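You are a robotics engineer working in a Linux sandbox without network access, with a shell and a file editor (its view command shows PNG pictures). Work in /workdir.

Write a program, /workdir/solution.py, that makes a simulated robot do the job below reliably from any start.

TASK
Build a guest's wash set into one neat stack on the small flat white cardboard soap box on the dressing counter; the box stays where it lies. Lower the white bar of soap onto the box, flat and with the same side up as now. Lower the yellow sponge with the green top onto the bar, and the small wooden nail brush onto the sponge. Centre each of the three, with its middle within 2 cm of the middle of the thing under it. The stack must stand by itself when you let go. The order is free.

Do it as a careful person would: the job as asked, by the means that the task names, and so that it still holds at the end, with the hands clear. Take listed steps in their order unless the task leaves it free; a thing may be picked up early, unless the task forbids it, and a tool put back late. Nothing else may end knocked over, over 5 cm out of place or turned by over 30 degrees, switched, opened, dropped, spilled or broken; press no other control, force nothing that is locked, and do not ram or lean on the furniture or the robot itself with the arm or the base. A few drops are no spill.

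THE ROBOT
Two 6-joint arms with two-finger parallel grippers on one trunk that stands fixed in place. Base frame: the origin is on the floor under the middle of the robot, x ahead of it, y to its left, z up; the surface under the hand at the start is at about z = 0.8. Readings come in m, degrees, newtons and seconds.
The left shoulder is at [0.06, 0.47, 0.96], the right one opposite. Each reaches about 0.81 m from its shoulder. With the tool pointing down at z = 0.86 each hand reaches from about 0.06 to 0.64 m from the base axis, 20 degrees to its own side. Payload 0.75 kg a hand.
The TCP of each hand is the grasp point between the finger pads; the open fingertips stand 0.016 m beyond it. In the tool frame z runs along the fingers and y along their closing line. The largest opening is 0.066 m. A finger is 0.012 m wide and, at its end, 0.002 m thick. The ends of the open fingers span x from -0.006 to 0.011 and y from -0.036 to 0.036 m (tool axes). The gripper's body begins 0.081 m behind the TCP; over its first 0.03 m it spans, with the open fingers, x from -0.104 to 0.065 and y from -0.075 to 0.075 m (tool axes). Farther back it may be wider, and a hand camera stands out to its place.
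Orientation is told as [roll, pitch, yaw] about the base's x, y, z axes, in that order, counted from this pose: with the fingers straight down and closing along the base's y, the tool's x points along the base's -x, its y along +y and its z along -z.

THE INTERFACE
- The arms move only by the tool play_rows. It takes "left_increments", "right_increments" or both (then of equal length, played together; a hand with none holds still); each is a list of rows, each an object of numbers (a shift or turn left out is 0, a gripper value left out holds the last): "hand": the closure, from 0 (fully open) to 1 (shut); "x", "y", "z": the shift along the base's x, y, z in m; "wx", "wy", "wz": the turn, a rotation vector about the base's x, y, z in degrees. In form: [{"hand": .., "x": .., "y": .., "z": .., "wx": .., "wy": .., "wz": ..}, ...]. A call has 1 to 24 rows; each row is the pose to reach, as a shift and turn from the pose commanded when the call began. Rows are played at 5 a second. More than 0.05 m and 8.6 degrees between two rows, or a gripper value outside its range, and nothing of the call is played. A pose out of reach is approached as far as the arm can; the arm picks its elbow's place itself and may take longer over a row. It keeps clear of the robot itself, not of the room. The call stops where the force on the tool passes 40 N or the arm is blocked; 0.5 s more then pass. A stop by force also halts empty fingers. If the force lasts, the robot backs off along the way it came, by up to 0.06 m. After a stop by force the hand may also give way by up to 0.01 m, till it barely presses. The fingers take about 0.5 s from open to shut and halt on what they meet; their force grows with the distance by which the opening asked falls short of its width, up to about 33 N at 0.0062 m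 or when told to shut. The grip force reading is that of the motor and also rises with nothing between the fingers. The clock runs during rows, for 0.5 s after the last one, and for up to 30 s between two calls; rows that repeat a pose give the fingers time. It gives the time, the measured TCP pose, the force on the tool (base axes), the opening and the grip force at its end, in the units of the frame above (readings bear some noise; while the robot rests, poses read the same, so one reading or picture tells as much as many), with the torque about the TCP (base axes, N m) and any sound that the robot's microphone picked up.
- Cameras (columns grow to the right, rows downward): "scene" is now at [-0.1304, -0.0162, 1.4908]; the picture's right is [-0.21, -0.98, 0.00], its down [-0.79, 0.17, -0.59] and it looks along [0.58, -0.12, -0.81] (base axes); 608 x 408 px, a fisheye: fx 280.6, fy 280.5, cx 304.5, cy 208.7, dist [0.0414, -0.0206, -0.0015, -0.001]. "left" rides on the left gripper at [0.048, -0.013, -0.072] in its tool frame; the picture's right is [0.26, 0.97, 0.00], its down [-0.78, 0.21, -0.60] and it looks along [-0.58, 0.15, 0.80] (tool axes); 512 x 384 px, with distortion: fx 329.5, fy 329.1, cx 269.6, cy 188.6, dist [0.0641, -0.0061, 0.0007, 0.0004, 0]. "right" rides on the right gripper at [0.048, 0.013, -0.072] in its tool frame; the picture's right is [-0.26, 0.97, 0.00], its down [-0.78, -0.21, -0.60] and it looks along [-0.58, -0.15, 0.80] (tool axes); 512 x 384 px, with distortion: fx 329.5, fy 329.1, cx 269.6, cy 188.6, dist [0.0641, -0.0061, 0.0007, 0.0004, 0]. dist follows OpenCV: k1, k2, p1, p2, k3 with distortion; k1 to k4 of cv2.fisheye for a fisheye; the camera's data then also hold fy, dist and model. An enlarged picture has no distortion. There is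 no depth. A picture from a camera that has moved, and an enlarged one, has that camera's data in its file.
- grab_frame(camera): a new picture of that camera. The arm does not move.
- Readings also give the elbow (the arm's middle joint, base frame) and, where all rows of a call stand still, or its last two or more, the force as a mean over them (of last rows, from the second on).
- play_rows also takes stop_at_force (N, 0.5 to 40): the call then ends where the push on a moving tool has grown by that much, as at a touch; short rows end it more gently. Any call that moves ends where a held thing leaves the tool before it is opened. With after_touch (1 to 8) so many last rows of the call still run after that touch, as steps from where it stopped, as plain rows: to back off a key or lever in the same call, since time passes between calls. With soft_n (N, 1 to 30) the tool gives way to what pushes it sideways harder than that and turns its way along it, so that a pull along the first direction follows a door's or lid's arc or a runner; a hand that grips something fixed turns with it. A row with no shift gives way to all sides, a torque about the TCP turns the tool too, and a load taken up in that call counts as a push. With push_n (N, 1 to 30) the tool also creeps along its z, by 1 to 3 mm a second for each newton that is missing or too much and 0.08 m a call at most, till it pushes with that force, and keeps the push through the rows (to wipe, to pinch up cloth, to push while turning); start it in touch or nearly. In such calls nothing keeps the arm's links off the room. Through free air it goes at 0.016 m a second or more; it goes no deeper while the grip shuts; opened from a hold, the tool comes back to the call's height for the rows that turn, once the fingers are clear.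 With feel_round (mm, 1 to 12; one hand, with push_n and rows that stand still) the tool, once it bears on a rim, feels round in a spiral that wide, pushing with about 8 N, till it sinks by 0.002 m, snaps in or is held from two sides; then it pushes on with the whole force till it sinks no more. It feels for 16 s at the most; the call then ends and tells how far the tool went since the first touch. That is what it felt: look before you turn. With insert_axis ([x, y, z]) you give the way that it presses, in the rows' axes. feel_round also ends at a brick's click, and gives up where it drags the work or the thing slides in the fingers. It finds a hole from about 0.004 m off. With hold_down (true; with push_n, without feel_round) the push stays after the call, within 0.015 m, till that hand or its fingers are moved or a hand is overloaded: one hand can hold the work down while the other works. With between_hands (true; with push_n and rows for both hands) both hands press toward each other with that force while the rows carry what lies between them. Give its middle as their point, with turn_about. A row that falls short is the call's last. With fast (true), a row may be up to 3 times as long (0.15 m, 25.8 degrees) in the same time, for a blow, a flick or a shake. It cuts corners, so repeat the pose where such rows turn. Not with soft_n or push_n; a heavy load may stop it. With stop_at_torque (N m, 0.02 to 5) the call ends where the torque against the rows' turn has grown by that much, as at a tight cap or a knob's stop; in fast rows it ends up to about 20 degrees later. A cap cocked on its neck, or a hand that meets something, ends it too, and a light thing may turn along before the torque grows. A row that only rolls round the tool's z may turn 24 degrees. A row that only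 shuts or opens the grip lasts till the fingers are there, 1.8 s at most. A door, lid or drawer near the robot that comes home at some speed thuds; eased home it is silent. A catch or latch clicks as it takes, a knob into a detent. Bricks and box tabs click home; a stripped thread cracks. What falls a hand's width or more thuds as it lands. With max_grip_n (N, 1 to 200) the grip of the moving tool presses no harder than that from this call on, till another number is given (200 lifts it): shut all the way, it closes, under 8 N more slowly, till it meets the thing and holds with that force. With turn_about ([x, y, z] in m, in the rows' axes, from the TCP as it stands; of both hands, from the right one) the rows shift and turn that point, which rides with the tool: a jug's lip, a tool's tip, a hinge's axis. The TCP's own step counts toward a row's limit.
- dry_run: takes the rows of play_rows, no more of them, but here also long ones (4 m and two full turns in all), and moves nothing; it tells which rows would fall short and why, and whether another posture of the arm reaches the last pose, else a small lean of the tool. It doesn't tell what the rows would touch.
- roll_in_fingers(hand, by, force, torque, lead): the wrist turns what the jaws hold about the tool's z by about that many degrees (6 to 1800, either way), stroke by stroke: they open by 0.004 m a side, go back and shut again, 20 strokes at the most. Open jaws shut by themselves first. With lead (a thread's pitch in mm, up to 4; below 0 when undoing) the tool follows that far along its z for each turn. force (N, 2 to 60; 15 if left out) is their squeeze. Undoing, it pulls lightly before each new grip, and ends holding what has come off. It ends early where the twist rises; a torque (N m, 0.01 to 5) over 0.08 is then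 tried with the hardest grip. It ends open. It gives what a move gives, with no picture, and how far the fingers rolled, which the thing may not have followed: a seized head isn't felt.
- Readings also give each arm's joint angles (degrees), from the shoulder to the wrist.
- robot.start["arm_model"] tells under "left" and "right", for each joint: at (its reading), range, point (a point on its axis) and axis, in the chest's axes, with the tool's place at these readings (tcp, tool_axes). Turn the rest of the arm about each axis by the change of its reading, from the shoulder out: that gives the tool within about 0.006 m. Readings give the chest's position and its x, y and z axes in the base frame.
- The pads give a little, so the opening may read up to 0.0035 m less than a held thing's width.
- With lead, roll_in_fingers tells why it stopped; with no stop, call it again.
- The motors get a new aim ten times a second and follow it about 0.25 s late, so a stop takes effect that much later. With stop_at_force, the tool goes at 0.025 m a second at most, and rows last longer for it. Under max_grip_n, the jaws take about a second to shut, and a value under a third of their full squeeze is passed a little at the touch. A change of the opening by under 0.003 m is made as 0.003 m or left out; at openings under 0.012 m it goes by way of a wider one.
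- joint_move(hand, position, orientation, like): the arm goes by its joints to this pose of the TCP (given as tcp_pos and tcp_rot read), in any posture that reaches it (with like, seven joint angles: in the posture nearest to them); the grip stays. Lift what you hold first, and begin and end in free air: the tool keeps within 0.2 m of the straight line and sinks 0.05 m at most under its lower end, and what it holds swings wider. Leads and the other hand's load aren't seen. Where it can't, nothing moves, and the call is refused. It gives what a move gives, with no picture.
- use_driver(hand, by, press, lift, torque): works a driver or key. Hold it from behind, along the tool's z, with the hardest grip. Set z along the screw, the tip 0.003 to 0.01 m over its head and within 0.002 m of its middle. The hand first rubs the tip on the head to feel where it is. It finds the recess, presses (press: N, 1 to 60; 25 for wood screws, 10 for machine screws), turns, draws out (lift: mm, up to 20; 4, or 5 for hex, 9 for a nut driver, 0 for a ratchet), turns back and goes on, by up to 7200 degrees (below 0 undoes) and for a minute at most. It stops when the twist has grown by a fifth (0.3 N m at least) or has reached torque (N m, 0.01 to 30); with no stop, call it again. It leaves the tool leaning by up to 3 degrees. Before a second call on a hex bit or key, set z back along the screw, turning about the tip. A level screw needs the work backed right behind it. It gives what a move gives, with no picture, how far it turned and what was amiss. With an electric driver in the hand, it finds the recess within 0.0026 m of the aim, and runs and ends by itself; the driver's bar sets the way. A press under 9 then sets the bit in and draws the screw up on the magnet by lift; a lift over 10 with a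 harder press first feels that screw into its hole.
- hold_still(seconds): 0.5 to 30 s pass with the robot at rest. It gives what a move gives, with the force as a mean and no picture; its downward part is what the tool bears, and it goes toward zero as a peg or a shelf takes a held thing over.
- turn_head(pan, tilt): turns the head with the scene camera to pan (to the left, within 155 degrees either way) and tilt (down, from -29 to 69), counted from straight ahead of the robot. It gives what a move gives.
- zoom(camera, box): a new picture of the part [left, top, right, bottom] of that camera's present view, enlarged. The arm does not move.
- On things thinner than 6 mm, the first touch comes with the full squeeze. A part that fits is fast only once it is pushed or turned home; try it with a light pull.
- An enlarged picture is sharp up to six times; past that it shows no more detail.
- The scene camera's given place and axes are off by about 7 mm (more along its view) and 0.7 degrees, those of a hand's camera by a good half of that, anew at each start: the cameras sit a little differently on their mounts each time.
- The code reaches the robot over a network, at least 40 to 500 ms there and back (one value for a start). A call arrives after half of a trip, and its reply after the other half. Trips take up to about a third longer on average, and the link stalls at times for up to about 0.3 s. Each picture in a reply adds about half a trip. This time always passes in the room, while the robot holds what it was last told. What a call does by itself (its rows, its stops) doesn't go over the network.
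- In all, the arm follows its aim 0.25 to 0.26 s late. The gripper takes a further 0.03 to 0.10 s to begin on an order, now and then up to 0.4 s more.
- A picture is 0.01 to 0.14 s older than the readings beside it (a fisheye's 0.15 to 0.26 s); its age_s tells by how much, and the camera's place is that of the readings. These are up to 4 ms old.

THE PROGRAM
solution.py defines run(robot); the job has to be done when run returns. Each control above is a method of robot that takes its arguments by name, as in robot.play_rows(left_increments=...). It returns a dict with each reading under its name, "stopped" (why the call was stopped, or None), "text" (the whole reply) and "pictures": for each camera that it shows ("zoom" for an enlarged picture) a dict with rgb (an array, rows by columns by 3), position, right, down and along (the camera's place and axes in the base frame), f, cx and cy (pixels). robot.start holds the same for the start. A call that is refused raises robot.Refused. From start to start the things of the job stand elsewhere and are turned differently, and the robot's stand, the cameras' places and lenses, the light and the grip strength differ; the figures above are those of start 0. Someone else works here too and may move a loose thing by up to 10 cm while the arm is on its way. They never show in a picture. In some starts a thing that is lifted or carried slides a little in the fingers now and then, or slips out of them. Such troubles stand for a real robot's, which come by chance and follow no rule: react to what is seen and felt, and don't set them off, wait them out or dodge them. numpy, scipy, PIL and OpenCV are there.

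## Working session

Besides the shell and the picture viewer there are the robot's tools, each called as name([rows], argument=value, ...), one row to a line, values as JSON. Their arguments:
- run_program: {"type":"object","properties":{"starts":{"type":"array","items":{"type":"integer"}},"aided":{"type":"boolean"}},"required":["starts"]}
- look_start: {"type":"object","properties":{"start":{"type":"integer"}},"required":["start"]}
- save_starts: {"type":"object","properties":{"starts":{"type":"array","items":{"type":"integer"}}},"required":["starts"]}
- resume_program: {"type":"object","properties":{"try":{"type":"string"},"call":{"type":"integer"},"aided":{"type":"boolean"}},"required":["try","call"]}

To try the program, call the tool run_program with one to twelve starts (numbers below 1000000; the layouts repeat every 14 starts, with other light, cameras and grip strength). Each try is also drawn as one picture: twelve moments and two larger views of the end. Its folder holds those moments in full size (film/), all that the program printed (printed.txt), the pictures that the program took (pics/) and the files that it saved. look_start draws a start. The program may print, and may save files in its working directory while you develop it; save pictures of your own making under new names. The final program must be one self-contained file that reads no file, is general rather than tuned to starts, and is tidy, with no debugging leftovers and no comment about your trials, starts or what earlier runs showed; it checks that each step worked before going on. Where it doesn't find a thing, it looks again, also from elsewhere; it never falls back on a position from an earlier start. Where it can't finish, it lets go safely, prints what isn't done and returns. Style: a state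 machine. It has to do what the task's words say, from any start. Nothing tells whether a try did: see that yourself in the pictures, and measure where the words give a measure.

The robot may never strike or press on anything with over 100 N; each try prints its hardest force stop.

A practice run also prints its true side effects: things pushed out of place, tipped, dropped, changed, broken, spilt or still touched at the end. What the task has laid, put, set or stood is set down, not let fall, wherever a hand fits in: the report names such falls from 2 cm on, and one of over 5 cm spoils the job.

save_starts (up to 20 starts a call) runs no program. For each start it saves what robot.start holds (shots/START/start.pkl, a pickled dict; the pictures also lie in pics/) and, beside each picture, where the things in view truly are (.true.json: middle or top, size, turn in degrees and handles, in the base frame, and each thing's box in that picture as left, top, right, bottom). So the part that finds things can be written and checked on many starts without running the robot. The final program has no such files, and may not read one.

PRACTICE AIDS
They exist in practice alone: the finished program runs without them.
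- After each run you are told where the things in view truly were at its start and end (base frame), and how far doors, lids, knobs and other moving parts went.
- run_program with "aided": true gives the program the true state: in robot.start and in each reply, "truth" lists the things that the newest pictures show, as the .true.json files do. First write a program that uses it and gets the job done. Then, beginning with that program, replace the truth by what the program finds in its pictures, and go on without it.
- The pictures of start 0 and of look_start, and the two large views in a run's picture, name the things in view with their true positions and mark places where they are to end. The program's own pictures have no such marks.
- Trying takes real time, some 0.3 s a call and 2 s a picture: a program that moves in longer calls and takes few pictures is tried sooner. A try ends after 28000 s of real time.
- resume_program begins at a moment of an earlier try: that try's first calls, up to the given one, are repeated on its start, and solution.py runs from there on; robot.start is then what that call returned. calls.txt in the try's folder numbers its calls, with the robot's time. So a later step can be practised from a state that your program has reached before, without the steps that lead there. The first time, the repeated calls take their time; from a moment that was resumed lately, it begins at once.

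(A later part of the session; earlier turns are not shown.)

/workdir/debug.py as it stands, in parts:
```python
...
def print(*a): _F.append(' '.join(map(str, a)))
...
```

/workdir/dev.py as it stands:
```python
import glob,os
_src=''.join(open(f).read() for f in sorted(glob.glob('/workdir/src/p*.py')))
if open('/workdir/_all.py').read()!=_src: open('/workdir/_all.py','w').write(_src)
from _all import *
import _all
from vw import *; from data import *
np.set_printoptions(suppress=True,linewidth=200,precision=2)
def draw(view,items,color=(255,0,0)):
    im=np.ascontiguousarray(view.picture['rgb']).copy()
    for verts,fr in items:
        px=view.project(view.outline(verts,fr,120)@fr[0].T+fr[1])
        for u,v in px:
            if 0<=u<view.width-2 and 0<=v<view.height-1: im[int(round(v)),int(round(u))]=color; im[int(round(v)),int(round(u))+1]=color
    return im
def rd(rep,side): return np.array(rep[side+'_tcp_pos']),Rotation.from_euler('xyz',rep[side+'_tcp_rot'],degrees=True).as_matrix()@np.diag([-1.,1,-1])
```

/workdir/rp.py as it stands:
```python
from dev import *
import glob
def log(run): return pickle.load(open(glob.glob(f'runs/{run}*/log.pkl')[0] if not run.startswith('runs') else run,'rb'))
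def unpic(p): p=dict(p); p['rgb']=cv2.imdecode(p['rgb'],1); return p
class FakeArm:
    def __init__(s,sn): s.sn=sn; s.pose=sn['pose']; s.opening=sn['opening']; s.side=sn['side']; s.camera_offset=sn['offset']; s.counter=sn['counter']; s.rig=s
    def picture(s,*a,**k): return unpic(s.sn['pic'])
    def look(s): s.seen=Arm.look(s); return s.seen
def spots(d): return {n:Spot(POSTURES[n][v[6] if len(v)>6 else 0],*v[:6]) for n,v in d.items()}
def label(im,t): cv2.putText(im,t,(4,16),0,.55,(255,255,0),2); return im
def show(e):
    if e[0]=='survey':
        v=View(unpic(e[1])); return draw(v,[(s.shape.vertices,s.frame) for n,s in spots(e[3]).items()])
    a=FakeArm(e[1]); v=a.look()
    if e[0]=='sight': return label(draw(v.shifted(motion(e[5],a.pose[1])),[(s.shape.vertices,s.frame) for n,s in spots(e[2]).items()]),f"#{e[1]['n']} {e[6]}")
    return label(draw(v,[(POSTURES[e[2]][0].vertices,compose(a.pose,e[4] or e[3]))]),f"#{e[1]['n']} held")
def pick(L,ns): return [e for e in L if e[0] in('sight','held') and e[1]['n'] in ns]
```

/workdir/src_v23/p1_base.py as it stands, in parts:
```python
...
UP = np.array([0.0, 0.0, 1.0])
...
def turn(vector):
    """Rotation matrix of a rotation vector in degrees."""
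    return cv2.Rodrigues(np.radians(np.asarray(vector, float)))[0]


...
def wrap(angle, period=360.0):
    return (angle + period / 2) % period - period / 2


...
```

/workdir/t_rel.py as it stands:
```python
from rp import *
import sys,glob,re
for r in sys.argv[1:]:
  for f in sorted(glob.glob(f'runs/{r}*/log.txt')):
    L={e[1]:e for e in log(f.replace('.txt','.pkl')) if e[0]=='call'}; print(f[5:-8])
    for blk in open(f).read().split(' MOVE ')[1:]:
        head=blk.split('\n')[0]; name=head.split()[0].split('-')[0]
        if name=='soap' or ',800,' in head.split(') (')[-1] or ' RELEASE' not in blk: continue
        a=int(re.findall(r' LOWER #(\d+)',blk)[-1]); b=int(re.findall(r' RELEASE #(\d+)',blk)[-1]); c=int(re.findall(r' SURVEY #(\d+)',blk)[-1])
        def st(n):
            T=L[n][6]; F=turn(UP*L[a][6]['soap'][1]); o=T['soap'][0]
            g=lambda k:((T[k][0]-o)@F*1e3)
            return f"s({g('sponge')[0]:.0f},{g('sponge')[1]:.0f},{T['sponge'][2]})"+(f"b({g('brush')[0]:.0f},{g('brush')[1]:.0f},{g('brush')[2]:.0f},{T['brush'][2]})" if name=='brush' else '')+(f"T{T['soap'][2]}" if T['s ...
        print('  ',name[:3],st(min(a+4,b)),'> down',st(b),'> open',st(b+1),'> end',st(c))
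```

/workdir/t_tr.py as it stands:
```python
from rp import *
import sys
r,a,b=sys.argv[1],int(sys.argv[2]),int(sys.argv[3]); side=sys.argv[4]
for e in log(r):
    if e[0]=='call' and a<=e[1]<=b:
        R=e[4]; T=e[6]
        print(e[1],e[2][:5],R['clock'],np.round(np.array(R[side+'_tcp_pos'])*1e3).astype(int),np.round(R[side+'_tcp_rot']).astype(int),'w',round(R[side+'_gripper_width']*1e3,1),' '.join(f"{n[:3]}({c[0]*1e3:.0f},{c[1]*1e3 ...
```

```bash
cd /workdir && python3 t_tr.py 031_start67 256 276 left soap sponge; echo; python3 t_tr.py 031_start67 436 452 left soap sponge; echo;  python3 t_tr.py 031_start67 510 526 left soap sponge
```

```text
256 play_ 303.4 [422 107 907] [  -8   12 -144] w 6.6 soa(464,119,849,y-8,t11) spo(466,121,896,y-12,t+4) 
257 play_ 304.4 [421 107 904] [  -9   12 -144] w 6.6 soa(464,119,849,y-8,t11) spo(465,121,893,y-12,t+4) 
258 play_ 305.3 [421 108 903] [  -9   12 -144] w 6.6 soa(464,119,849,y-8,t11) spo(465,121,892,y-13,t+4) 
259 play_ 306.3 [419 110 898] [ -10   11 -144] w 6.6 soa(464,119,849,y-8,t11) spo(463,124,887,y-13,t+5) 
260 play_ 307.3 [420 109 896] [ -10   11 -144] w 6.6 soa(464,119,849,y-8,t11) spo(464,124,885,y-12,t+5) 
261 play_ 308.3 [423 107 893] [  -9   12 -144] w 6.6 soa(464,119,849,y-8,t11) spo(467,121,882,y-13,t+4) 
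262 play_ 309.3 [421 109 892] [ -10   12 -144] w 6.6 soa(464,119,849,y-8,t11) spo(465,123,882,y-13,t+4) 
263 play_ 310.3 [422 109 892] [ -10   12 -144] w 6.6 soa(464,119,849,y-8,t11) spo(466,123,882,y-14,t+3) 
264 play_ 311.3 [420 108 889] [ -10   11 -144] w 6.6 soa(464,119,849,y-8,t11) spo(464,122,881,y-13,t+2) 
265 play_ 312.3 [420 108 888] [ -10   11 -144] w 6.6 soa(464,119,849,y-8,t11) spo(464,122,880,y-13,t+2) 
266 play_ 313.3 [421 108 886] [ -10   11 -144] w 6.6 soa(464,119,849,y-8,t10) spo(465,122,880,y173,t+3) 
267 play_ 318.1 [421 108 883] [ -10   11 -144] w 66.0 soa(464,122,849,y-8,t0) spo(471,138,877,y-8,t+5) 
268 play_ 319.3 [421 109 884] [ -10   11 -144] w 66.0 soa(464,122,849,y-8,t0) spo(471,138,877,y-8,t+5) 
269 play_ 320.5 [421 108 884] [ -10   11 -144] w 66.0 soa(464,122,849,y-8,t0) spo(471,138,877,y-8,t+5) 
270 play_ 321.7 [422 107 889] [  -9   11 -144] w 66.0 soa(464,122,849,y-8,t0) spo(471,138,877,y-8,t+5) 
271 play_ 322.9 [421 109 893] [ -10   11 -144] w 66.0 soa(464,122,849,y-8,t0) spo(471,138,877,y-8,t+5) 
272 play_ 324.2 [421 108 901] [  -9   11 -144] w 66.0 soa(464,122,849,y-8,t0) spo(471,138,877,y-8,t+5) 
273 play_ 325.6 [422 107 914] [  -8   11 -144] w 66.0 soa(464,122,849,y-8,t0) spo(471,138,877,y-8,t+5) 
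274 play_ 327.0 [422 108 925] [  -7   11 -144] w 66.0 soa(464,122,849,y-8,t0) spo(471,138,877,y-8,t+5) 
275 play_ 331.2 [ 326  344 1024] [  -1    4 -114] w 66.0 soa(464,122,849,y-8,t0) spo(471,138,877,y-8,t+5) 
276 play_ 333.0 [ 302  419 1049] [   0    1 -105] w 66.0 soa(464,122,849,y-8,t0) spo(471,138,877,y-8,t+5) 

436 play_ 546.8 [349  -8 824] [  4   8 151] w 6.4 soa(465,121,849,y-7,t0) spo(381,-49,818,y103,t+3) 
437 play_ 547.8 [350  -8 824] [  4   8 150] w 6.4 soa(465,121,849,y-7,t0) spo(381,-50,818,y104,t+3) 
438 play_ 548.8 [349  -9 823] [  4   8 151] w 6.4 soa(465,121,849,y-7,t0) spo(381,-50,818,y104,t+2) 
439 play_ 549.8 [350  -9 823] [  4   8 151] w 6.6 soa(465,121,849,y-7,t0) spo(381,-50,817,y105,t+3) 
440 play_ 550.8 [350 -10 822] [  4   9 151] w 6.4 soa(465,121,849,y-7,t0) spo(383,-51,817,y107,t+3) 
441 play_ 551.8 [350 -10 823] [  4   8 151] w 6.4 soa(465,121,849,y-7,t0) spo(382,-51,817,y106,t+3) 
442 play_ 555.8 [348 -11 821] [  4   8 151] w 66.0 soa(465,121,849,y-7,t0) spo(385,-55,816,y-75,t+0) 
443 play_ 557.0 [349 -11 822] [  4   8 151] w 66.0 soa(465,121,849,y-7,t0) spo(385,-55,816,y-75,t+0) 
444 play_ 558.2 [349 -10 822] [  4   8 151] w 66.0 soa(465,121,849,y-7,t0) spo(385,-55,816,y-75,t+0) 
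445 play_ 559.4 [348 -11 823] [  4   8 151] w 66.0 soa(465,121,849,y-7,t0) spo(385,-55,816,y-75,t+0) 
446 play_ 560.6 [350 -13 832] [  5   9 151] w 66.0 soa(465,121,849,y-7,t0) spo(385,-55,816,y-75,t+0) 
447 play_ 561.8 [348 -10 836] [  4   8 151] w 66.0 soa(465,121,849,y-7,t0) spo(385,-55,816,y-75,t+0) 
448 play_ 563.0 [349 -11 846] [  5   9 151] w 66.0 soa(465,121,849,y-7,t0) spo(385,-55,816,y-75,t+0) 
449 play_ 564.2 [349 -11 858] [  5  10 151] w 66.0 soa(465,121,849,y-7,t0) spo(385,-55,816,y-75,t+0) 
450 play_ 568.4 [324 277 993] [   2    3 -177] w 66.0 soa(465,121,849,y-7,t0) spo(385,-55,816,y-75,t+0) 
451 play_ 570.8 [ 302  419 1046] [   0   -1 -160] w 66.0 soa(465,121,849,y-7,t0) spo(385,-55,816,y-75,t+0) 
452 turn_ 571.9 [ 302  419 1046] [   0   -1 -160] w 66.0 soa(465,121,849,y-7,t0) spo(385,-55,816,y-75,t+0) 

510 play_ 643.8 [422 111 900] [  -6    8 -144] w 7.5 soa(465,121,849,y-7,t0) spo(464,126,883,y-8,t+6) 
511 play_ 644.8 [422 111 899] [  -6    8 -144] w 7.5 soa(465,121,849,y-7,t0) spo(465,126,883,y-8,t+6) 
512 play_ 645.8 [422 110 896] [  -6    8 -144] w 7.5 soa(465,121,849,y-7,t0) spo(464,125,881,y-8,t+5) 
513 play_ 646.8 [422 111 895] [  -7    8 -144] w 7.5 soa(465,121,849,y-7,t0) spo(465,126,881,y-9,t+4) 
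514 play_ 647.8 [422 111 895] [  -7    8 -144] w 7.5 soa(465,121,849,y-7,t0) spo(465,126,881,y-9,t+3) 
515 play_ 648.8 [422 111 892] [  -7    8 -144] w 7.5 soa(465,122,849,y-7,t0) spo(465,126,880,y-10,t+2) 
516 play_ 654.0 [422 111 890] [  -7    8 -144] w 66.0 soa(465,122,849,y-7,t0) spo(471,137,877,y-177,t+6) 
517 play_ 655.2 [421 112 890] [  -8    8 -144] w 66.0 soa(465,122,849,y-7,t0) spo(471,137,877,y-177,t+6) 
518 play_ 656.4 [421 112 890] [  -7    8 -144] w 66.0 soa(465,122,849,y-7,t0) spo(471,137,877,y-177,t+6) 
519 play_ 657.6 [422 111 893] [  -7    8 -144] w 66.0 soa(465,122,849,y-7,t0) spo(471,137,877,y-177,t+6) 
520 play_ 658.8 [422 110 902] [  -6    8 -144] w 66.0 soa(465,122,849,y-7,t0) spo(471,137,877,y-177,t+6) 
521 play_ 660.0 [421 112 910] [  -6    8 -144] w 66.0 soa(465,122,849,y-7,t0) spo(471,137,877,y-177,t+6) 
522 play_ 661.4 [422 112 920] [  -5    8 -144] w 66.0 soa(465,122,849,y-7,t0) spo(471,137,877,y-177,t+6) 
523 play_ 662.6 [422 111 932] [  -4    8 -143] w 66.0 soa(465,122,849,y-7,t0) spo(471,137,877,y-177,t+6) 
524 play_ 666.8 [ 326  355 1029] [   0    2 -114] w 66.0 soa(465,122,849,y-7,t0) spo(471,137,877,y-177,t+6) 
525 play_ 668.4 [ 306  419 1048] [   0    1 -106] w 66.0 soa(465,122,849,y-7,t0) spo(471,137,877,y-177,t+6) 
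526 turn_ 669.5 [ 306  419 1048] [   0    0 -106] w 66.0 soa(465,122,849,y-7,t0) spo(471,137,877,y-177,t+6) 
```

```bash
cd /workdir && python3 t_rel.py 031 030 029 028 027
```

```text
031_start33
   spo s(7,-3,+4) > down s(6,-2,+2) > open s(2,1,+0) > end s(2,1,+0)
   bru s(2,1,+0)b(2,-0,84,2) > down s(2,1,+0)b(3,0,67,3) > open s(2,1,+2)b(5,3,63,5) > end s(2,1,+3)b(4,6,63,8)
031_start39
   spo s(-3,-2,+1) > down s(-4,-1,+1) > open s(-2,13,+5) > end s(-2,13,+5)
   bru s(-2,13,+5)b(-3,9,70,5) > down s(-5,12,+3)b(-1,9,61,4) > open s(-2,14,+4)b(5,15,62,10) > end s(-2,14,+5)b(5,15,62,11)
031_start41
   spo s(3,1,+5) > down s(3,2,+4) > open s(0,10,+4) > end s(0,10,+4)
   bru s(0,10,+4)b(0,2,89,2) > down s(1,8,+3)b(1,3,64,4) > open s(1,8,+3)b(-1,8,63,8) > end s(1,8,+3)b(-0,8,63,9)
031_start45
   spo s(-5,0,+3) > down s(-4,-0,+3) > open s(-1,-5,+0) > end s(-1,-5,+0)
   bru s(-1,-5,+0)b(-1,-6,86,1) > down s(-1,-5,+0)b(-2,-7,66,2) > open s(-1,-5,+-1)b(-2,-7,64,0) > end s(-1,-5,+-1)b(-2,-7,64,0)
031_start64
   spo s(-3,3,+4) > down s(-3,4,+5) > open s(-5,0,+0) > end s(-5,0,+0)
   bru s(-5,0,+0)b(-6,0,84,2) > down s(-5,0,+0)b(-6,0,71,3) > open s(-5,0,+1)b(-4,1,63,2) > end s(-5,0,+1)b(-4,1,63,2)
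031_start67
   spo s(0,4,+4)T11 > down s(1,3,+3)T10 > open s(5,17,+5) > end s(5,17,+5)
   spo s(-3,3,+6) > down s(-2,1,+3) > open s(2,19,+5) > end s(2,19,+5)
   spo s(-2,5,+7) > down s(-0,4,+2) > open s(4,16,+6) > end s(4,16,+6)
   bru s(4,16,+6)b(4,11,79,4) > down s(4,17,+5)b(5,12,63,5) > open s(4,16,+5)b(3,15,62,11) > end s(4,16,+6)b(2,14,62,12)
031_start74
   spo s(-1,2,+9) > down s(0,2,+4) > open s(5,9,+5) > end s(5,9,+5)
   bru s(5,9,+5)b(0,5,82,5) > down s(4,9,+3)b(0,4,63,5)T2 > open s(4,9,+4)b(4,9,63,7) > end s(4,10,+6)b(3,9,63,11)
031_start87
   spo s(-3,-0,+3) > down s(-4,-1,+1)T3 > open s(1,-8,+0) > end s(1,-8,+0)
   bru s(1,-8,+0)b(-6,-2,78,92) > down s(-9,-6,+6)b(-4,-3,60,93) > open s(-3,-5,+0)b(10,-2,64,91) > end s(-3,-5,+0)b(10,-2,64,91)
030_start56Traceback (most recent call last):
  File "/workdir/t_rel.py", line 9, in <module>
    a=int(re.findall(r' LOWER #(\d+)',blk)[-1]); b=int(re.findall(r' RELEASE #(\d+)',blk)[-1]); c=int(re.findall(r' SURVEY #(\d+)',blk)[-1])
                                                                                                      ~~~~~~~~~~~~~~~~~~~~~~~~~~~~~~~~~^^^^
IndexError: list index out of range
```

```bash
cd /workdir && cat exp13.py; cat t_let2.py | head -40; ls runs | cut -d_ -f1 | sort | uniq -c | tail -15
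```

```text
_V = {'force': 14, 'k': 0}
_grips0 = grips_for
def grips_for(name, shape):
    g = _grips0(name, shape)
    return [replace(x, force=_V['force'], widths=(0.004, 0.05)) for x in g] if name == 'sponge' else g
EMPTY = 0.003
MOST_TROUBLES = 40; MOST_MOVES = 60
_plan0 = Job.plan
def _plan1(self):
    things = self.things
    if self.planner and things['soap'].is_stacked:
        self.planner.failures.clear(); self.failed_states[:] = [State.GRASP] * 3
        _V['k'] += 1
        if _V['k'] > CYCLES: return State.DONE
        if things['sponge'].is_stacked:
            self.pile = {n: things[n] for n in LAYERS[:3]}
            return self.begin(self.planner.aside('sponge', things, self.pile))
        _V['n'] = _V.get('n', int(things['box'].x * 1e4)) + 1; _V['force'] = FORCES[_V['n'] % len(FORCES)]
    return _plan0(self)
Job.plan = _plan1
_rel0 = Job.release
def _rel1(self):
    m = self.move
    if m.name != 'sponge': return _rel0(self)
    H = turn(UP * angles_of(self.arm.pose[0])[0]); c0, s0, w = _T['sponge'][0].copy(), _T['soap'][0].copy(), self.arm.opening; t0 = _T['sponge'][2]
    r = _rel0(self); self.arm.look()
    f = lambda d: '(%.0f,%.0f,%.0f)' % tuple(d @ H * 1e3)
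    print(f" @ F{m.grip.force} {m.grip.heading} w{w*1e3:.0f} t{t0} rel {f(_T['sponge'][0] - c0)}", f"STACK before {f(c0 - s0)} after {f(_T['sponge'][0] - _T['soap'][0])} t{_T['sponge'][2]} soap {f(_T['soap'][0] - s0)}" if m.target.is_stacked else '')
    return r
Job.release = _rel1
PICS = True
from rp import *
import sys,importlib.util
import final_v22 as old
rows=[]
for f in sorted(sum([glob.glob(f'runs/{p}*/log.pkl') for p in sys.argv[1:]],[])):
    try: L=pickle.load(open(f,'rb'))
    except Exception: continue
    S=[e for e in L if e[0]=='sight']
    for k,e in enumerate(S):
        if len(e)<7 or list(e[2])!=['soap'] or not e[6] or e[6][0]<0.5 or e[4][3]!='follow': continue
        ar=FakeArm(e[1]); v=ar.look().shifted(motion(e[5],ar.pose[1])); fr=spots(e[2])['soap'].frame
        a,b=old.lettering(v,fr),lettering(v,fr); T=e[1]['truth'].get('soap',[0,0,-1])
        g=lambda a:'None' if a is None else '(%.1f,%.1f)'%tuple(a[:2]*1e3)
        rows.append((T[2],a,b))
        if (a is None)!=(b is None) or b is None: print(f[5:-8],e[1]['n'],'tilt',T[2],g(a),g(b))
fl=[r for r in rows if 0<=r[0]<=3 and r[1] is not None and r[2] is not None]
print(len(rows),len(fl),'old',np.percentile(np.abs([r[1][:2] for r in fl]),[50,90,100],axis=0).T*1e3,'new',np.percentile(np.abs([r[2][:2] for r in fl]),[50,90,100],axis=0).T*1e3)
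      8 017
      4 018
      3 019
      6 020
      3 021
      1 022
      1 023
      8 024
      8 025
     10 026
     12 027
      4 028
      6 029
      7 030
      8 031
```

```bash
cd /workdir && cat > t_dr.py <<'EOF'
from rp import *
import sys,glob,re
rows=[]
for r in sys.argv[1:]:
  for f in sorted(glob.glob(f'runs/{r}*/log.pkl')):
    try: L={e[1]:e for e in log(f) if e[0]=='call'}
    except Exception: continue
    force={}
    for n in sorted(L):
        e=L[n]
        if e[2]!='play_rows': continue
        side='left' if 'left_increments' in e[3] else 'right'
        if 'max_grip_n' in e[3]: force[side]=e[3]['max_grip_n']
        rowsk=e[3][side+'_increments']
        if set(rowsk[0])!={'hand'} or force.get(side,200)>100 or n-1 not in L: continue
        A,B=L[n-1],e
        if 'sponge' not in A[6] or 'soap' not in A[6]: continue
        w=A[4][side+'_gripper_width']
        if w<0.003: continue
        rot=A[4][side+'_tcp_rot']; H=turn(UP*(rot[2]+180))
        c0,c1=A[6]['sponge'][0],B[6]['sponge'][0]
        st=c0[2]>0.86
        d=(c1-c0)@H*1e3; hd=(np.array(B[4][side+'_tcp_pos'])-A[4][side+'_tcp_pos'])@H*1e3
        rel=wrap(A[6]['sponge'][1]-rot[2],180)
        S=turn(UP*A[6]['soap'][1]); 
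        o0=(c0-A[6]['soap'][0])@H*1e3;o1=(c1-B[6]['soap'][0])@H*1e3
        print(f[5:-8],n,side[0],'F',force[side],'w%.1f'%(w*1e3),'ST' if st else 'ct','rel%4.0f'%rel,'z%.0f'%(c0[2]*1e3),A[6]['sponge'][2],B[6]['sponge'][2],'d(%.0f,%.0f,%.0f)'%tuple(d),'hand(%.0f,%.0f,%.0f)'%tuple(hd),'pitch %.0f roll %.0f'%(rot[1],rot[0]), ('o0(%.0f,%.0f) o1(%.0f,%.0f) T%s>%s'%(*o0[:2],*o1[:2],A[6]['soap'][2],B[6]['soap'][2]) if st else ''))
        rows.append((force[side],st,*d,np.sign(rel)))
rows=np.array(rows,float)
for F in sorted(set(rows[:,0])):
    for st in (1,0):
        k=rows[(rows[:,0]==F)&(rows[:,1]==st)]
        if len(k): print(F,st,len(k),'along',np.percentile(k[:,2],[0,10,50,90,100]),'side',np.percentile(k[:,3]*k[:,5],[0,10,50,90,100]))
EOF
python3 t_dr.py 028 029 030 031 | grep -v " ct "
```

```text
028_start60 223 l F 4 w38.4 ST rel -48 z881 +1 +3 d(3,3,-1) hand(-1,1,-2) pitch 10 roll 2 o0(-2,2) o1(0,5) T0>0
028_start67 348 l F 4 w37.4 ST rel -43 z880 +2 +5 d(9,8,-1) hand(0,0,-1) pitch 16 roll -7 o0(-4,3) o1(4,9) T8>0
028_start74 322 l F 4 w38.2 ST rel  47 z881 +1 +4 d(-0,1,-1) hand(0,0,-0) pitch 16 roll 3 o0(-7,-0) o1(-7,1) T0>0
028_start87 375 l F 4 w34.8 ST rel  48 z880 +4 +0 d(4,-2,0) hand(0,-1,-1) pitch 11 roll 6 o0(-3,-5) o1(2,-7) T2>0
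029_start55 206 l F 9 w22.5 ST rel  45 z881 +3 +3 d(4,-0,-1) hand(-1,1,-2) pitch 19 roll 6 o0(-2,-2) o1(2,-2) T0>0
029_start55 341 l F 14 w13.1 ST rel  46 z883 +4 +5 d(13,-2,-5) hand(0,0,-0) pitch 15 roll 2 o0(1,-3) o1(14,-5) T0>0
029_start55 487 l F 22 w11.3 ST rel  44 z881 +4 +4 d(5,-2,-1) hand(0,0,-1) pitch 15 roll 2 o0(-2,-3) o1(3,-5) T0>0
029_start55 620 l F 9 w22.3 ST rel  50 z881 +3 +5 d(4,-2,-2) hand(-1,1,-1) pitch 14 roll 3 o0(-0,-4) o1(4,-6) T0>0
029_start55 760 l F 14 w15.4 ST rel  48 z882 +4 +3 d(5,-1,-2) hand(-0,0,-1) pitch 15 roll 1 o0(-3,-1) o1(2,-2) T0>0
029_start55 897 l F 22 w12.4 ST rel  43 z881 +4 +5 d(4,-0,-2) hand(-0,1,-0) pitch 15 roll 1 o0(-1,-5) o1(3,-5) T0>0
029_start55 1034 l F 9 w22.5 ST rel  46 z881 +2 +5 d(5,-4,-2) hand(-1,-1,-4) pitch 15 roll 2 o0(-0,-1) o1(5,-5) T0>0
029_start58 211 l F 14 w15.6 ST rel  44 z880 +2 +1 d(3,-1,0) hand(-1,-0,-1) pitch 16 roll 2 o0(-6,-1) o1(-3,-2) T1>0
029_start58 350 l F 22 w12.5 ST rel  41 z884 +3 +0 d(5,-1,-4) hand(0,0,-1) pitch 13 roll -0 o0(-3,-1) o1(2,-1) T0>0
029_start58 484 l F 9 w20.5 ST rel  43 z882 +3 +0 d(3,1,-2) hand(-0,1,-0) pitch 12 roll -0 o0(-2,-2) o1(1,-2) T0>0
029_start58 618 l F 14 w15.6 ST rel  38 z884 +3 +0 d(4,-0,-4) hand(0,-1,-3) pitch 12 roll -1 o0(0,-2) o1(4,-2) T0>0
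029_start58 763 l F 22 w10.6 ST rel  38 z884 +2 +0 d(4,-0,-4) hand(0,-0,-1) pitch 12 roll -0 o0(-1,-3) o1(2,-3) T0>0
029_start58 900 l F 9 w20.7 ST rel  39 z882 +4 +1 d(3,2,-2) hand(-0,0,0) pitch 12 roll -0 o0(-3,-1) o1(-1,1) T0>0
029_start58 1037 l F 14 w14.8 ST rel  40 z882 +2 +0 d(4,-3,-2) hand(0,-2,-4) pitch 12 roll -1 o0(-3,1) o1(2,-3) T0>0
029_start60 192 l F 14 w15.1 ST rel -43 z881 +2 +3 d(4,1,-1) hand(0,-0,-1) pitch 10 roll 2 o0(-3,3) o1(1,4) T0>0
029_start60 324 l F 22 w12.2 ST rel  43 z880 +3 +0 d(4,-1,0) hand(-1,-0,-3) pitch 17 roll 9 o0(-7,-1) o1(-2,-2) T4>0
029_start60 459 l F 9 w23.9 ST rel  47 z880 +2 +3 d(3,1,0) hand(0,0,-1) pitch 16 roll 8 o0(-7,-1) o1(-4,0) T1>0
029_start60 589 l F 14 w14.6 ST rel  50 z880 +3 +4 d(2,1,0) hand(-0,1,-1) pitch 16 roll 9 o0(-8,1) o1(-6,2) T1>0
029_start60 719 l F 22 w11.2 ST rel  47 z881 +4 +0 d(3,-1,-1) hand(0,-0,-1) pitch 16 roll 8 o0(-4,0) o1(-2,-1) T1>0
029_start60 848 l F 9 w22.1 ST rel  46 z880 +2 +1 d(4,-1,0) hand(-0,0,-1) pitch 15 roll 8 o0(-7,0) o1(-3,-1) T0>0
029_start60 981 l F 14 w14.2 ST rel  44 z881 +3 +3 d(1,0,-1) hand(-2,-0,-3) pitch 15 roll 7 o0(-7,0) o1(-5,1) T0>0
029_start64 218 l F 9 w13.9 ST rel -47 z885 +6 +0 d(2,-0,-5) hand(-0,-0,-1) pitch 13 roll 2 o0(6,-2) o1(8,-2) T0>0
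029_start64 351 l F 14 w15.4 ST rel -44 z883 +4 +7 d(2,-3,-4) hand(-1,1,-3) pitch 14 roll 3 o0(-3,-3) o1(-1,-6) T0>0
029_start64 420 l F 22 w9.5 ST rel -42 z882 +5 +0 d(8,3,-2) hand(0,0,-1) pitch 13 roll 0 o0(-1,-6) o1(8,-3) T4>0
029_start64 555 l F 9 w23.5 ST rel -43 z883 +4 +7 d(1,-5,-4) hand(-0,-1,-3) pitch 14 roll 2 o0(-3,-3) o1(-2,-8) T0>0
029_start64 683 l F 14 w15.2 ST rel -47 z882 +4 +7 d(3,-3,-3) hand(-1,-1,-1) pitch 13 roll 3 o0(-4,-3) o1(-1,-6) T0>0
029_start64 816 l F 22 w6.2 ST rel -56 z883 +4 +6 d(2,-1,-3) hand(-2,-1,-3) pitch 14 roll 3 o0(3,-7) o1(5,-8) T0>0
029_start64 953 l F 9 w14.7 ST rel -48 z880 +3 +1 d(3,-1,0) hand(1,1,-0) pitch 13 roll 3 o0(4,-3) o1(7,-5) T0>0
029_start64 1087 l F 14 w15.2 ST rel -46 z882 +4 +7 d(2,-2,-3) hand(-0,0,-0) pitch 13 roll 3 o0(-3,-4) o1(-1,-6) T0>0
029_start67 200 l F 14 w8.6 ST rel -45 z882 +2 +5 d(11,6,-4) hand(0,-1,-1) pitch 13 roll -9 o0(1,2) o1(13,8) T0>0
029_start67 336 l F 22 w11.9 ST rel -39 z884 +3 +0 d(4,-0,-4) hand(0,1,-3) pitch 16 roll -6 o0(-5,-1) o1(-1,-2) T0>0
029_start67 475 l F 9 w24.6 ST rel -48 z884 +5 +0 d(5,1,-4) hand(0,0,-1) pitch 17 roll -7 o0(-5,-4) o1(-0,-2) T0>0
029_start67 611 l F 14 w16.3 ST rel -45 z883 +5 +4 d(8,5,-3) hand(-1,1,-2) pitch 17 roll -7 o0(-6,-2) o1(2,4) T0>0
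029_start67 749 l F 22 w12.3 ST rel -43 z885 +3 +1 d(6,1,-5) hand(0,0,-2) pitch 16 roll -7 o0(-6,-1) o1(0,0) T0>0
029_start67 887 l F 9 w24.6 ST rel -48 z883 +5 +0 d(4,-0,-3) hand(-0,-0,-0) pitch 16 roll -7 o0(-5,-1) o1(-1,-2) T0>0
029_start67 1025 l F 14 w15.8 ST rel -45 z885 +5 +1 d(6,1,-5) hand(0,-0,-0) pitch 17 roll -8 o0(-6,-2) o1(-1,-1) T0>0
029_start74 153 l F 9 w12.8 ST rel -50 z880 +4 +5 d(6,4,-2) hand(-0,0,-1) pitch 9 roll 3 o0(5,1) o1(11,5) T0>0
029_start74 288 l F 14 w14.4 ST rel  44 z882 +3 +5 d(1,0,-3) hand(0,-0,-1) pitch 16 roll 8 o0(-10,3) o1(-8,3) T2>0
029_start74 436 l F 9 w23.0 ST rel  46 z881 +3 +6 d(4,0,-2) hand(1,0,-0) pitch 16 roll 8 o0(-9,2) o1(-5,3) T0>0
029_start74 782 l F 14 w13.6 ST rel  45 z881 +1 +4 d(4,0,-1) hand(-0,-0,-2) pitch 18 roll 11 o0(-11,0) o1(-6,0) T4>0
029_start74 910 l F 22 w11.6 ST rel  48 z881 +5 +3 d(4,-1,-1) hand(-1,-1,-2) pitch 18 roll 12 o0(-9,1) o1(-5,-0) T0>0
030_start56 565 l F 22 w12.3 ST rel -43 z881 +3 +0 d(3,-2,-1) hand(0,0,-1) pitch 14 roll 5 o0(-8,4) o1(-5,1) T0>0
030_start56 622 l F 22 w10.3 ST rel -50 z879 +8 +22 d(15,36,-41) hand(0,-2,-7) pitch 7 roll 7 o0(10,7) o1(25,43) T0>0
030_start57 568 l F 22 w12.6 ST rel  40 z882 +4 +0 d(4,-0,-2) hand(0,-1,-1) pitch 14 roll -4 o0(-6,-2) o1(-3,-2) T0>0
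030_start57 636 l F 22 w11.5 ST rel  43 z880 +7 +7 d(8,-1,-2) hand(-0,-0,-2) pitch 7 roll -9 o0(-18,3) o1(-13,-1) T0>11
030_start57 695 l F 22 w7.0 ST rel  47 z880 +12 +7 d(9,-1,-1) hand(-0,0,-1) pitch 7 roll -7 o0(-18,0) o1(-11,-1) T11>11
030_start57 755 l F 22 w8.5 ST rel  49 z881 +15 +5 d(7,-0,-2) hand(1,0,-1) pitch 15 roll 3 o0(-18,-4) o1(-19,-5) T0>0
030_start57 813 l F 22 w10.7 ST rel  39 z881 +11 +0 d(21,-3,-1) hand(1,-2,-8) pitch 18 roll 12 o0(-10,2) o1(5,-3) T0>0
030_start59 634 l F 22 w11.5 ST rel  48 z881 +2 +0 d(9,-1,-1) hand(1,0,-2) pitch 8 roll -0 o0(-6,-2) o1(4,-4) T0>0
030_start59 693 l F 22 w12.5 ST rel  48 z877 +8 +8 d(7,4,0) hand(1,1,-3) pitch 19 roll 2 o0(-18,1) o1(-16,3) T11>11
030_start59 759 l F 22 w11.2 ST rel  48 z881 +7 +4 d(6,0,-1) hand(1,-1,-4) pitch 10 roll -0 o0(-3,13) o1(2,13) T0>0
030_start59 816 l F 22 w10.6 ST rel  49 z880 +5 +1 d(11,2,0) hand(-0,0,-2) pitch 9 roll 9 o0(-12,-23) o1(-9,-27) T2>0
030_start59 876 l F 22 w6.4 ST rel  53 z879 +5 +1 d(7,-2,1) hand(0,-0,-3) pitch 8 roll 6 o0(6,15) o1(12,13) T0>0
030_start61 637 l F 22 w12.9 ST rel  43 z881 +4 +5 d(7,-4,-2) hand(0,-1,-1) pitch 14 roll 0 o0(-4,-3) o1(3,-6) T0>0
030_start61 704 l F 22 w7.2 ST rel  41 z877 +3 +0 d(52,-90,-61) hand(0,-0,-0) pitch 11 roll 6 o0(14,-13) o1(67,-103) T0>0
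030_start63 526 l F 22 w11.2 ST rel -42 z880 +4 +4 d(7,-1,0) hand(-0,-1,0) pitch 16 roll 3 o0(-6,7) o1(-0,5) T0>0
030_start63 587 l F 22 w8.0 ST rel -48 z879 +2 +0 d(4,-1,1) hand(-1,-0,0) pitch 12 roll -4 o0(12,-13) o1(16,-14) T2>0
030_start63 644 l F 22 w7.0 ST rel -54 z879 +2 +0 d(8,4,1) hand(0,-0,0) pitch 12 roll -6 o0(-9,-8) o1(-2,-6) T5>0
030_start63 703 l F 22 w9.6 ST rel -46 z882 +5 +7 d(18,10,-5) hand(-0,1,-1) pitch 14 roll -7 o0(5,-6) o1(21,1) T10>0
030_start63 774 l F 22 w7.7 ST rel -52 z882 +13 +14 d(-1,-0,2) hand(-4,-1,2) pitch 14 roll 2 o0(3,-5) o1(2,-6) T11>11
030_start63 800 l F 22 w6.7 ST rel -61 z881 +18 +6 d(4,0,-4) hand(-1,-0,0) pitch 9 roll 6 o0(-16,-9) o1(-15,-8) T11>11
030_start63 1014 l F 22 w11.5 ST rel -42 z869 +5 +0 d(2,-1,-19) hand(-0,-1,-0) pitch 15 roll 3 o0(-68,-28) o1(-66,-29) T0>0
030_start63 1087 l F 22 w7.0 ST rel -46 z878 +7 +0 d(-2,1,-28) hand(0,-0,0) pitch 9 roll 3 o0(-64,-30) o1(-65,-29) T0>0
030_start63 1161 l F 22 w7.7 ST rel -47 z881 +8 +0 d(2,1,-31) hand(-0,-0,0) pitch 10 roll 2 o0(-63,-30) o1(-61,-29) T0>0
030_start63 1234 l F 22 w8.3 ST rel -46 z877 +7 +0 d(3,-2,-27) hand(-0,0,0) pitch 8 roll 2 o0(-62,-32) o1(-59,-34) T0>0
030_start63 1308 l F 22 w7.4 ST rel -46 z878 +7 +0 d(2,1,-28) hand(0,0,0) pitch 8 roll 2 o0(-63,-30) o1(-61,-29) T0>0
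030_start63 1379 l F 22 w9.0 ST rel -50 z882 +8 +0 d(0,2,-32) hand(0,0,-0) pitch 9 roll 3 o0(-67,-30) o1(-66,-28) T0>0
030_start63 1453 l F 22 w7.4 ST rel -45 z879 +7 +0 d(-5,3,-29) hand(0,0,0) pitch 9 roll 1 o0(-62,-34) o1(-67,-31) T0>0
030_start63 1526 l F 22 w8.0 ST rel -46 z878 +7 +0 d(-1,-0,-28) hand(-0,0,0) pitch 9 roll 2 o0(-63,-32) o1(-65,-33) T0>0
030_start63 1602 l F 22 w8.6 ST rel -46 z881 +6 +0 d(2,3,-31) hand(-0,-0,0) pitch 10 roll 2 o0(-63,-32) o1(-61,-29) T0>0
030_start63 1670 l F 22 w8.0 ST rel -47 z881 +5 +0 d(3,1,-31) hand(0,-1,-0) pitch 8 roll 2 o0(-64,-34) o1(-61,-33) T0>0
030_start63 1743 l F 22 w7.4 ST rel -46 z878 +9 +0 d(-5,-3,-28) hand(0,-0,0) pitch 8 roll 1 o0(-64,-32) o1(-70,-34) T0>0
030_start63 1813 l F 22 w7.4 ST rel -48 z878 +8 +0 d(2,5,-28) hand(1,0,0) pitch 9 roll -1 o0(-63,-32) o1(-61,-27) T0>0
030_start63 1882 l F 22 w9.0 ST rel -47 z877 +4 +0 d(0,2,-27) hand(1,-0,0) pitch 9 roll -0 o0(-65,-32) o1(-65,-30) T0>0
030_start63 1954 l F 22 w9.0 ST rel -45 z887 +2 +0 d(12,4,-37) hand(-0,0,-0) pitch 10 roll -0 o0(-64,-32) o1(-53,-29) T0>0
030_start63 2023 l F 22 w9.9 ST rel -37 z880 +9 +0 d(1,2,-30) hand(-1,-1,0) pitch 10 roll 2 o0(-67,-29) o1(-66,-27) T0>0
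030_start63 2093 l F 22 w7.0 ST rel -48 z877 +7 +0 d(-1,3,-27) hand(0,-0,0) pitch 10 roll -1 o0(-62,-34) o1(-63,-31) T0>0
030_start66 535 l F 22 w10.4 ST rel -86 z884 +5 +4 d(2,-3,-4) hand(-0,-0,-0) pitch 17 roll 6 o0(-5,-1) o1(-2,-5) T0>0
030_start66 591 l F 22 w9.0 ST rel -51 z884 +12 +5 d(21,7,-7) hand(-1,-0,0) pitch 14 roll 0 o0(-9,14) o1(10,20) T11>0
030_start66 650 l F 22 w9.8 ST rel -45 z884 +19 +0 d(88,70,-68) hand(-2,1,0) pitch 14 roll 7 o0(-5,22) o1(82,93) T2>0
030_start74 860 l F 22 w9.0 ST rel  44 z880 +3 +0 d(14,7,0) hand(-1,-1,-3) pitch 14 roll 4 o0(-5,-0) o1(10,5) T0>11
030_start74 923 l F 22 w11.8 ST rel -40 z879 +2 +0 d(9,-1,1) hand(-1,1,-4) pitch 4 roll -4 o0(-16,19) o1(-7,19) T5>0
030_start74 981 l F 22 w9.6 ST rel -47 z882 +4 +0 d(70,71,-66) hand(0,1,-3) pitch 4 roll -4 o0(18,3) o1(88,75) T4>0
031_start33 266 l F 22 w12.0 ST rel  42 z881 +2 +0 d(4,0,-1) hand(0,1,-0) pitch 15 roll -1 o0(-6,-2) o1(-1,-2) T0>0
031_start39 197 l F 22 w12.2 ST rel -47 z881 +1 +5 d(11,8,-3) hand(0,-0,-1) pitch 12 roll -5 o0(-3,2) o1(8,10) T0>0
031_start41 248 l F 22 w12.0 ST rel  41 z881 +4 +4 d(8,-4,-2) hand(0,-0,-1) pitch 18 roll 3 o0(-1,-3) o1(7,-7) T0>0
031_start45 268 l F 22 w11.8 ST rel  49 z882 +3 +0 d(6,-0,-2) hand(0,-1,-3) pitch 8 roll -4 o0(-2,-3) o1(3,-4) T0>0
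031_start64 246 l F 22 w6.4 ST rel -54 z884 +5 +0 d(4,3,-4) hand(1,1,0) pitch 12 roll 3 o0(1,-5) o1(4,-2) T0>0
031_start67 267 l F 22 w6.6 ST rel -43 z880 +3 +5 d(14,9,-3) hand(0,-0,-3) pitch 11 roll -10 o0(3,2) o1(15,9) T10>0
031_start67 378 l F 22 w11.0 ST rel -40 z881 +3 +5 d(16,9,-4) hand(-0,2,-2) pitch 10 roll 1 o0(-1,2) o1(15,11) T0>0
031_start67 516 l F 22 w7.5 ST rel -46 z880 +2 +6 d(11,5,-3) hand(0,0,-1) pitch 8 roll -7 o0(2,3) o1(14,9) T0>0
031_start74 150 l F 22 w9.4 ST rel -46 z880 +4 +5 d(8,2,-1) hand(0,-0,-1) pitch 9 roll 3 o0(2,1) o1(10,3) T0>0
031_start87 271 l F 22 w11.2 ST rel  47 z880 +1 +0 d(8,1,0) hand(0,1,-1) pitch 9 roll -2 o0(-2,-4) o1(7,-4) T3>0
4.0 1 4 along [-0.49  0.43  3.26  7.57  9.12] side [-8.35 -6.81 -2.66  0.3   1.33]
4.0 0 6 along [0.   0.32 1.04 1.41 1.41] side [-0.77 -0.38  0.09  1.08  1.46]
9.0 1 14 along [0.7  2.33 3.59 4.75 6.13] side [-3.93 -3.18  0.12  1.55  4.95]
9.0 0 14 along [ 1.19  1.63  4.21  6.85 10.53] side [-7.11 -2.41 -0.14  0.88  1.49]
14.0 1 16 along [ 1.34  1.49  3.8   9.57 12.58] side [-6.26 -4.32 -0.41  2.56  3.22]
14.0 0 13 along [2.83 3.54 5.66 8.12 9.07] side [-5.77 -3.03 -0.11  1.81  3.84]
22.0 1 63 along [-5.19  0.19  4.97 15.88 87.53] side [-90.43  -8.75  -1.17   1.47   6.82]
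22.0 0 18 along [2.16 2.83 4.92 7.28 9.22] side [-2.77 -1.44  0.25  2.21  2.95]
```

```bash
cd /workdir && python3 t_dr.py 024 025 026 027 | grep -v " ct "
```

```text
024_start40 143 l F 4 w35.9 ST rel -42 z882 +5 +1 d(-1,1,-2) hand(-0,-1,0) pitch 11 roll 0 o0(0,0) o1(-1,1) T0>0
024_start41 201 l F 4 w36.0 ST rel  49 z880 +1 +5 d(5,-3,-1) hand(0,-0,-1) pitch 18 roll 3 o0(-0,-3) o1(5,-6) T0>0
024_start41 743 l F 4 w36.0 ST rel  46 z881 +2 +5 d(4,-3,-2) hand(0,0,-0) pitch 16 roll 8 o0(2,-5) o1(6,-8) T0>0
024_start41 1000 l F 4 w38.6 ST rel  50 z881 +4 +4 d(3,-4,-1) hand(-1,-1,-2) pitch 16 roll 1 o0(-1,-2) o1(2,-6) T0>0
024_start42 237 l F 4 w39.0 ST rel -45 z883 +4 +0 d(1,-1,-3) hand(1,1,-1) pitch 12 roll 0 o0(-3,-1) o1(-2,-1) T0>0
024_start43 208 l F 4 w37.8 ST rel  44 z881 +2 +5 d(-1,5,-2) hand(-0,-0,-3) pitch 15 roll -5 o0(-4,0) o1(-5,5) T9>11
024_start44 256 l F 4 w37.5 ST rel  47 z881 +1 +0 d(1,-0,-1) hand(0,0,-1) pitch 16 roll 0 o0(-2,-1) o1(-0,-1) T0>0
024_start45 263 l F 4 w36.6 ST rel  57 z881 +1 +0 d(1,-1,-1) hand(0,0,-2) pitch 9 roll -3 o0(-2,-1) o1(-1,-2) T0>0
024_start45 665 l F 4 w23.2 ST rel  55 z880 +4 +5 d(7,-4,-2) hand(0,-0,-0) pitch 5 roll -2 o0(7,1) o1(14,-3) T11>11
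024_start46 155 l F 4 w37.4 ST rel -49 z882 +4 +5 d(3,3,-3) hand(0,1,-2) pitch 8 roll 4 o0(1,2) o1(3,5) T0>0
024_start47 260 l F 4 w36.6 ST rel  48 z883 +3 +3 d(2,-2,-3) hand(0,-0,0) pitch 16 roll 4 o0(-5,-4) o1(-2,-6) T0>0
025_start48 248 l F 4 w38.0 ST rel -46 z884 +3 +0 d(1,0,-4) hand(-1,1,-1) pitch 10 roll -5 o0(-4,4) o1(-3,4) T0>0
025_start49 146 l F 4 w37.8 ST rel -45 z881 +2 +4 d(3,1,-1) hand(-0,-0,0) pitch 15 roll 2 o0(-4,8) o1(-2,9) T0>0
025_start50 360 l F 4 w36.0 ST rel  44 z880 +3 +6 d(4,-3,-1) hand(-1,-1,-4) pitch 14 roll 10 o0(-2,-3) o1(2,-6) T0>0
025_start51 219 l F 4 w37.2 ST rel -45 z880 +2 +1 d(1,-2,0) hand(-0,0,0) pitch 12 roll 0 o0(-1,0) o1(-0,-1) T0>0
025_start52 212 l F 4 w37.4 ST rel -45 z880 +2 +2 d(-1,1,0) hand(-0,-0,0) pitch 16 roll -2 o0(-1,-2) o1(-2,-1) T0>0
025_start53 267 l F 4 w39.2 ST rel -45 z881 +3 +5 d(6,5,-2) hand(0,-0,-0) pitch 13 roll -6 o0(-2,4) o1(4,9) T0>0
025_start54 152 l F 4 w37.8 ST rel -43 z881 +3 +0 d(-0,-1,-1) hand(0,-0,-0) pitch 8 roll -1 o0(1,-1) o1(1,-2) T0>0
025_start55 305 l F 4 w32.4 ST rel  49 z880 +3 +5 d(4,-3,-1) hand(0,0,-0) pitch 20 roll 5 o0(1,-2) o1(5,-5) T0>0
4.0 1 19 along [-1.25 -0.75  2.41  5.59  7.17] side [-5.24 -3.82 -1.19  1.11  4.84]
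4.0 0 7 along [0.71 0.88 2.11 3.42 4.3 ] side [-1.24 -0.88  0.07  0.95  1.26]
```

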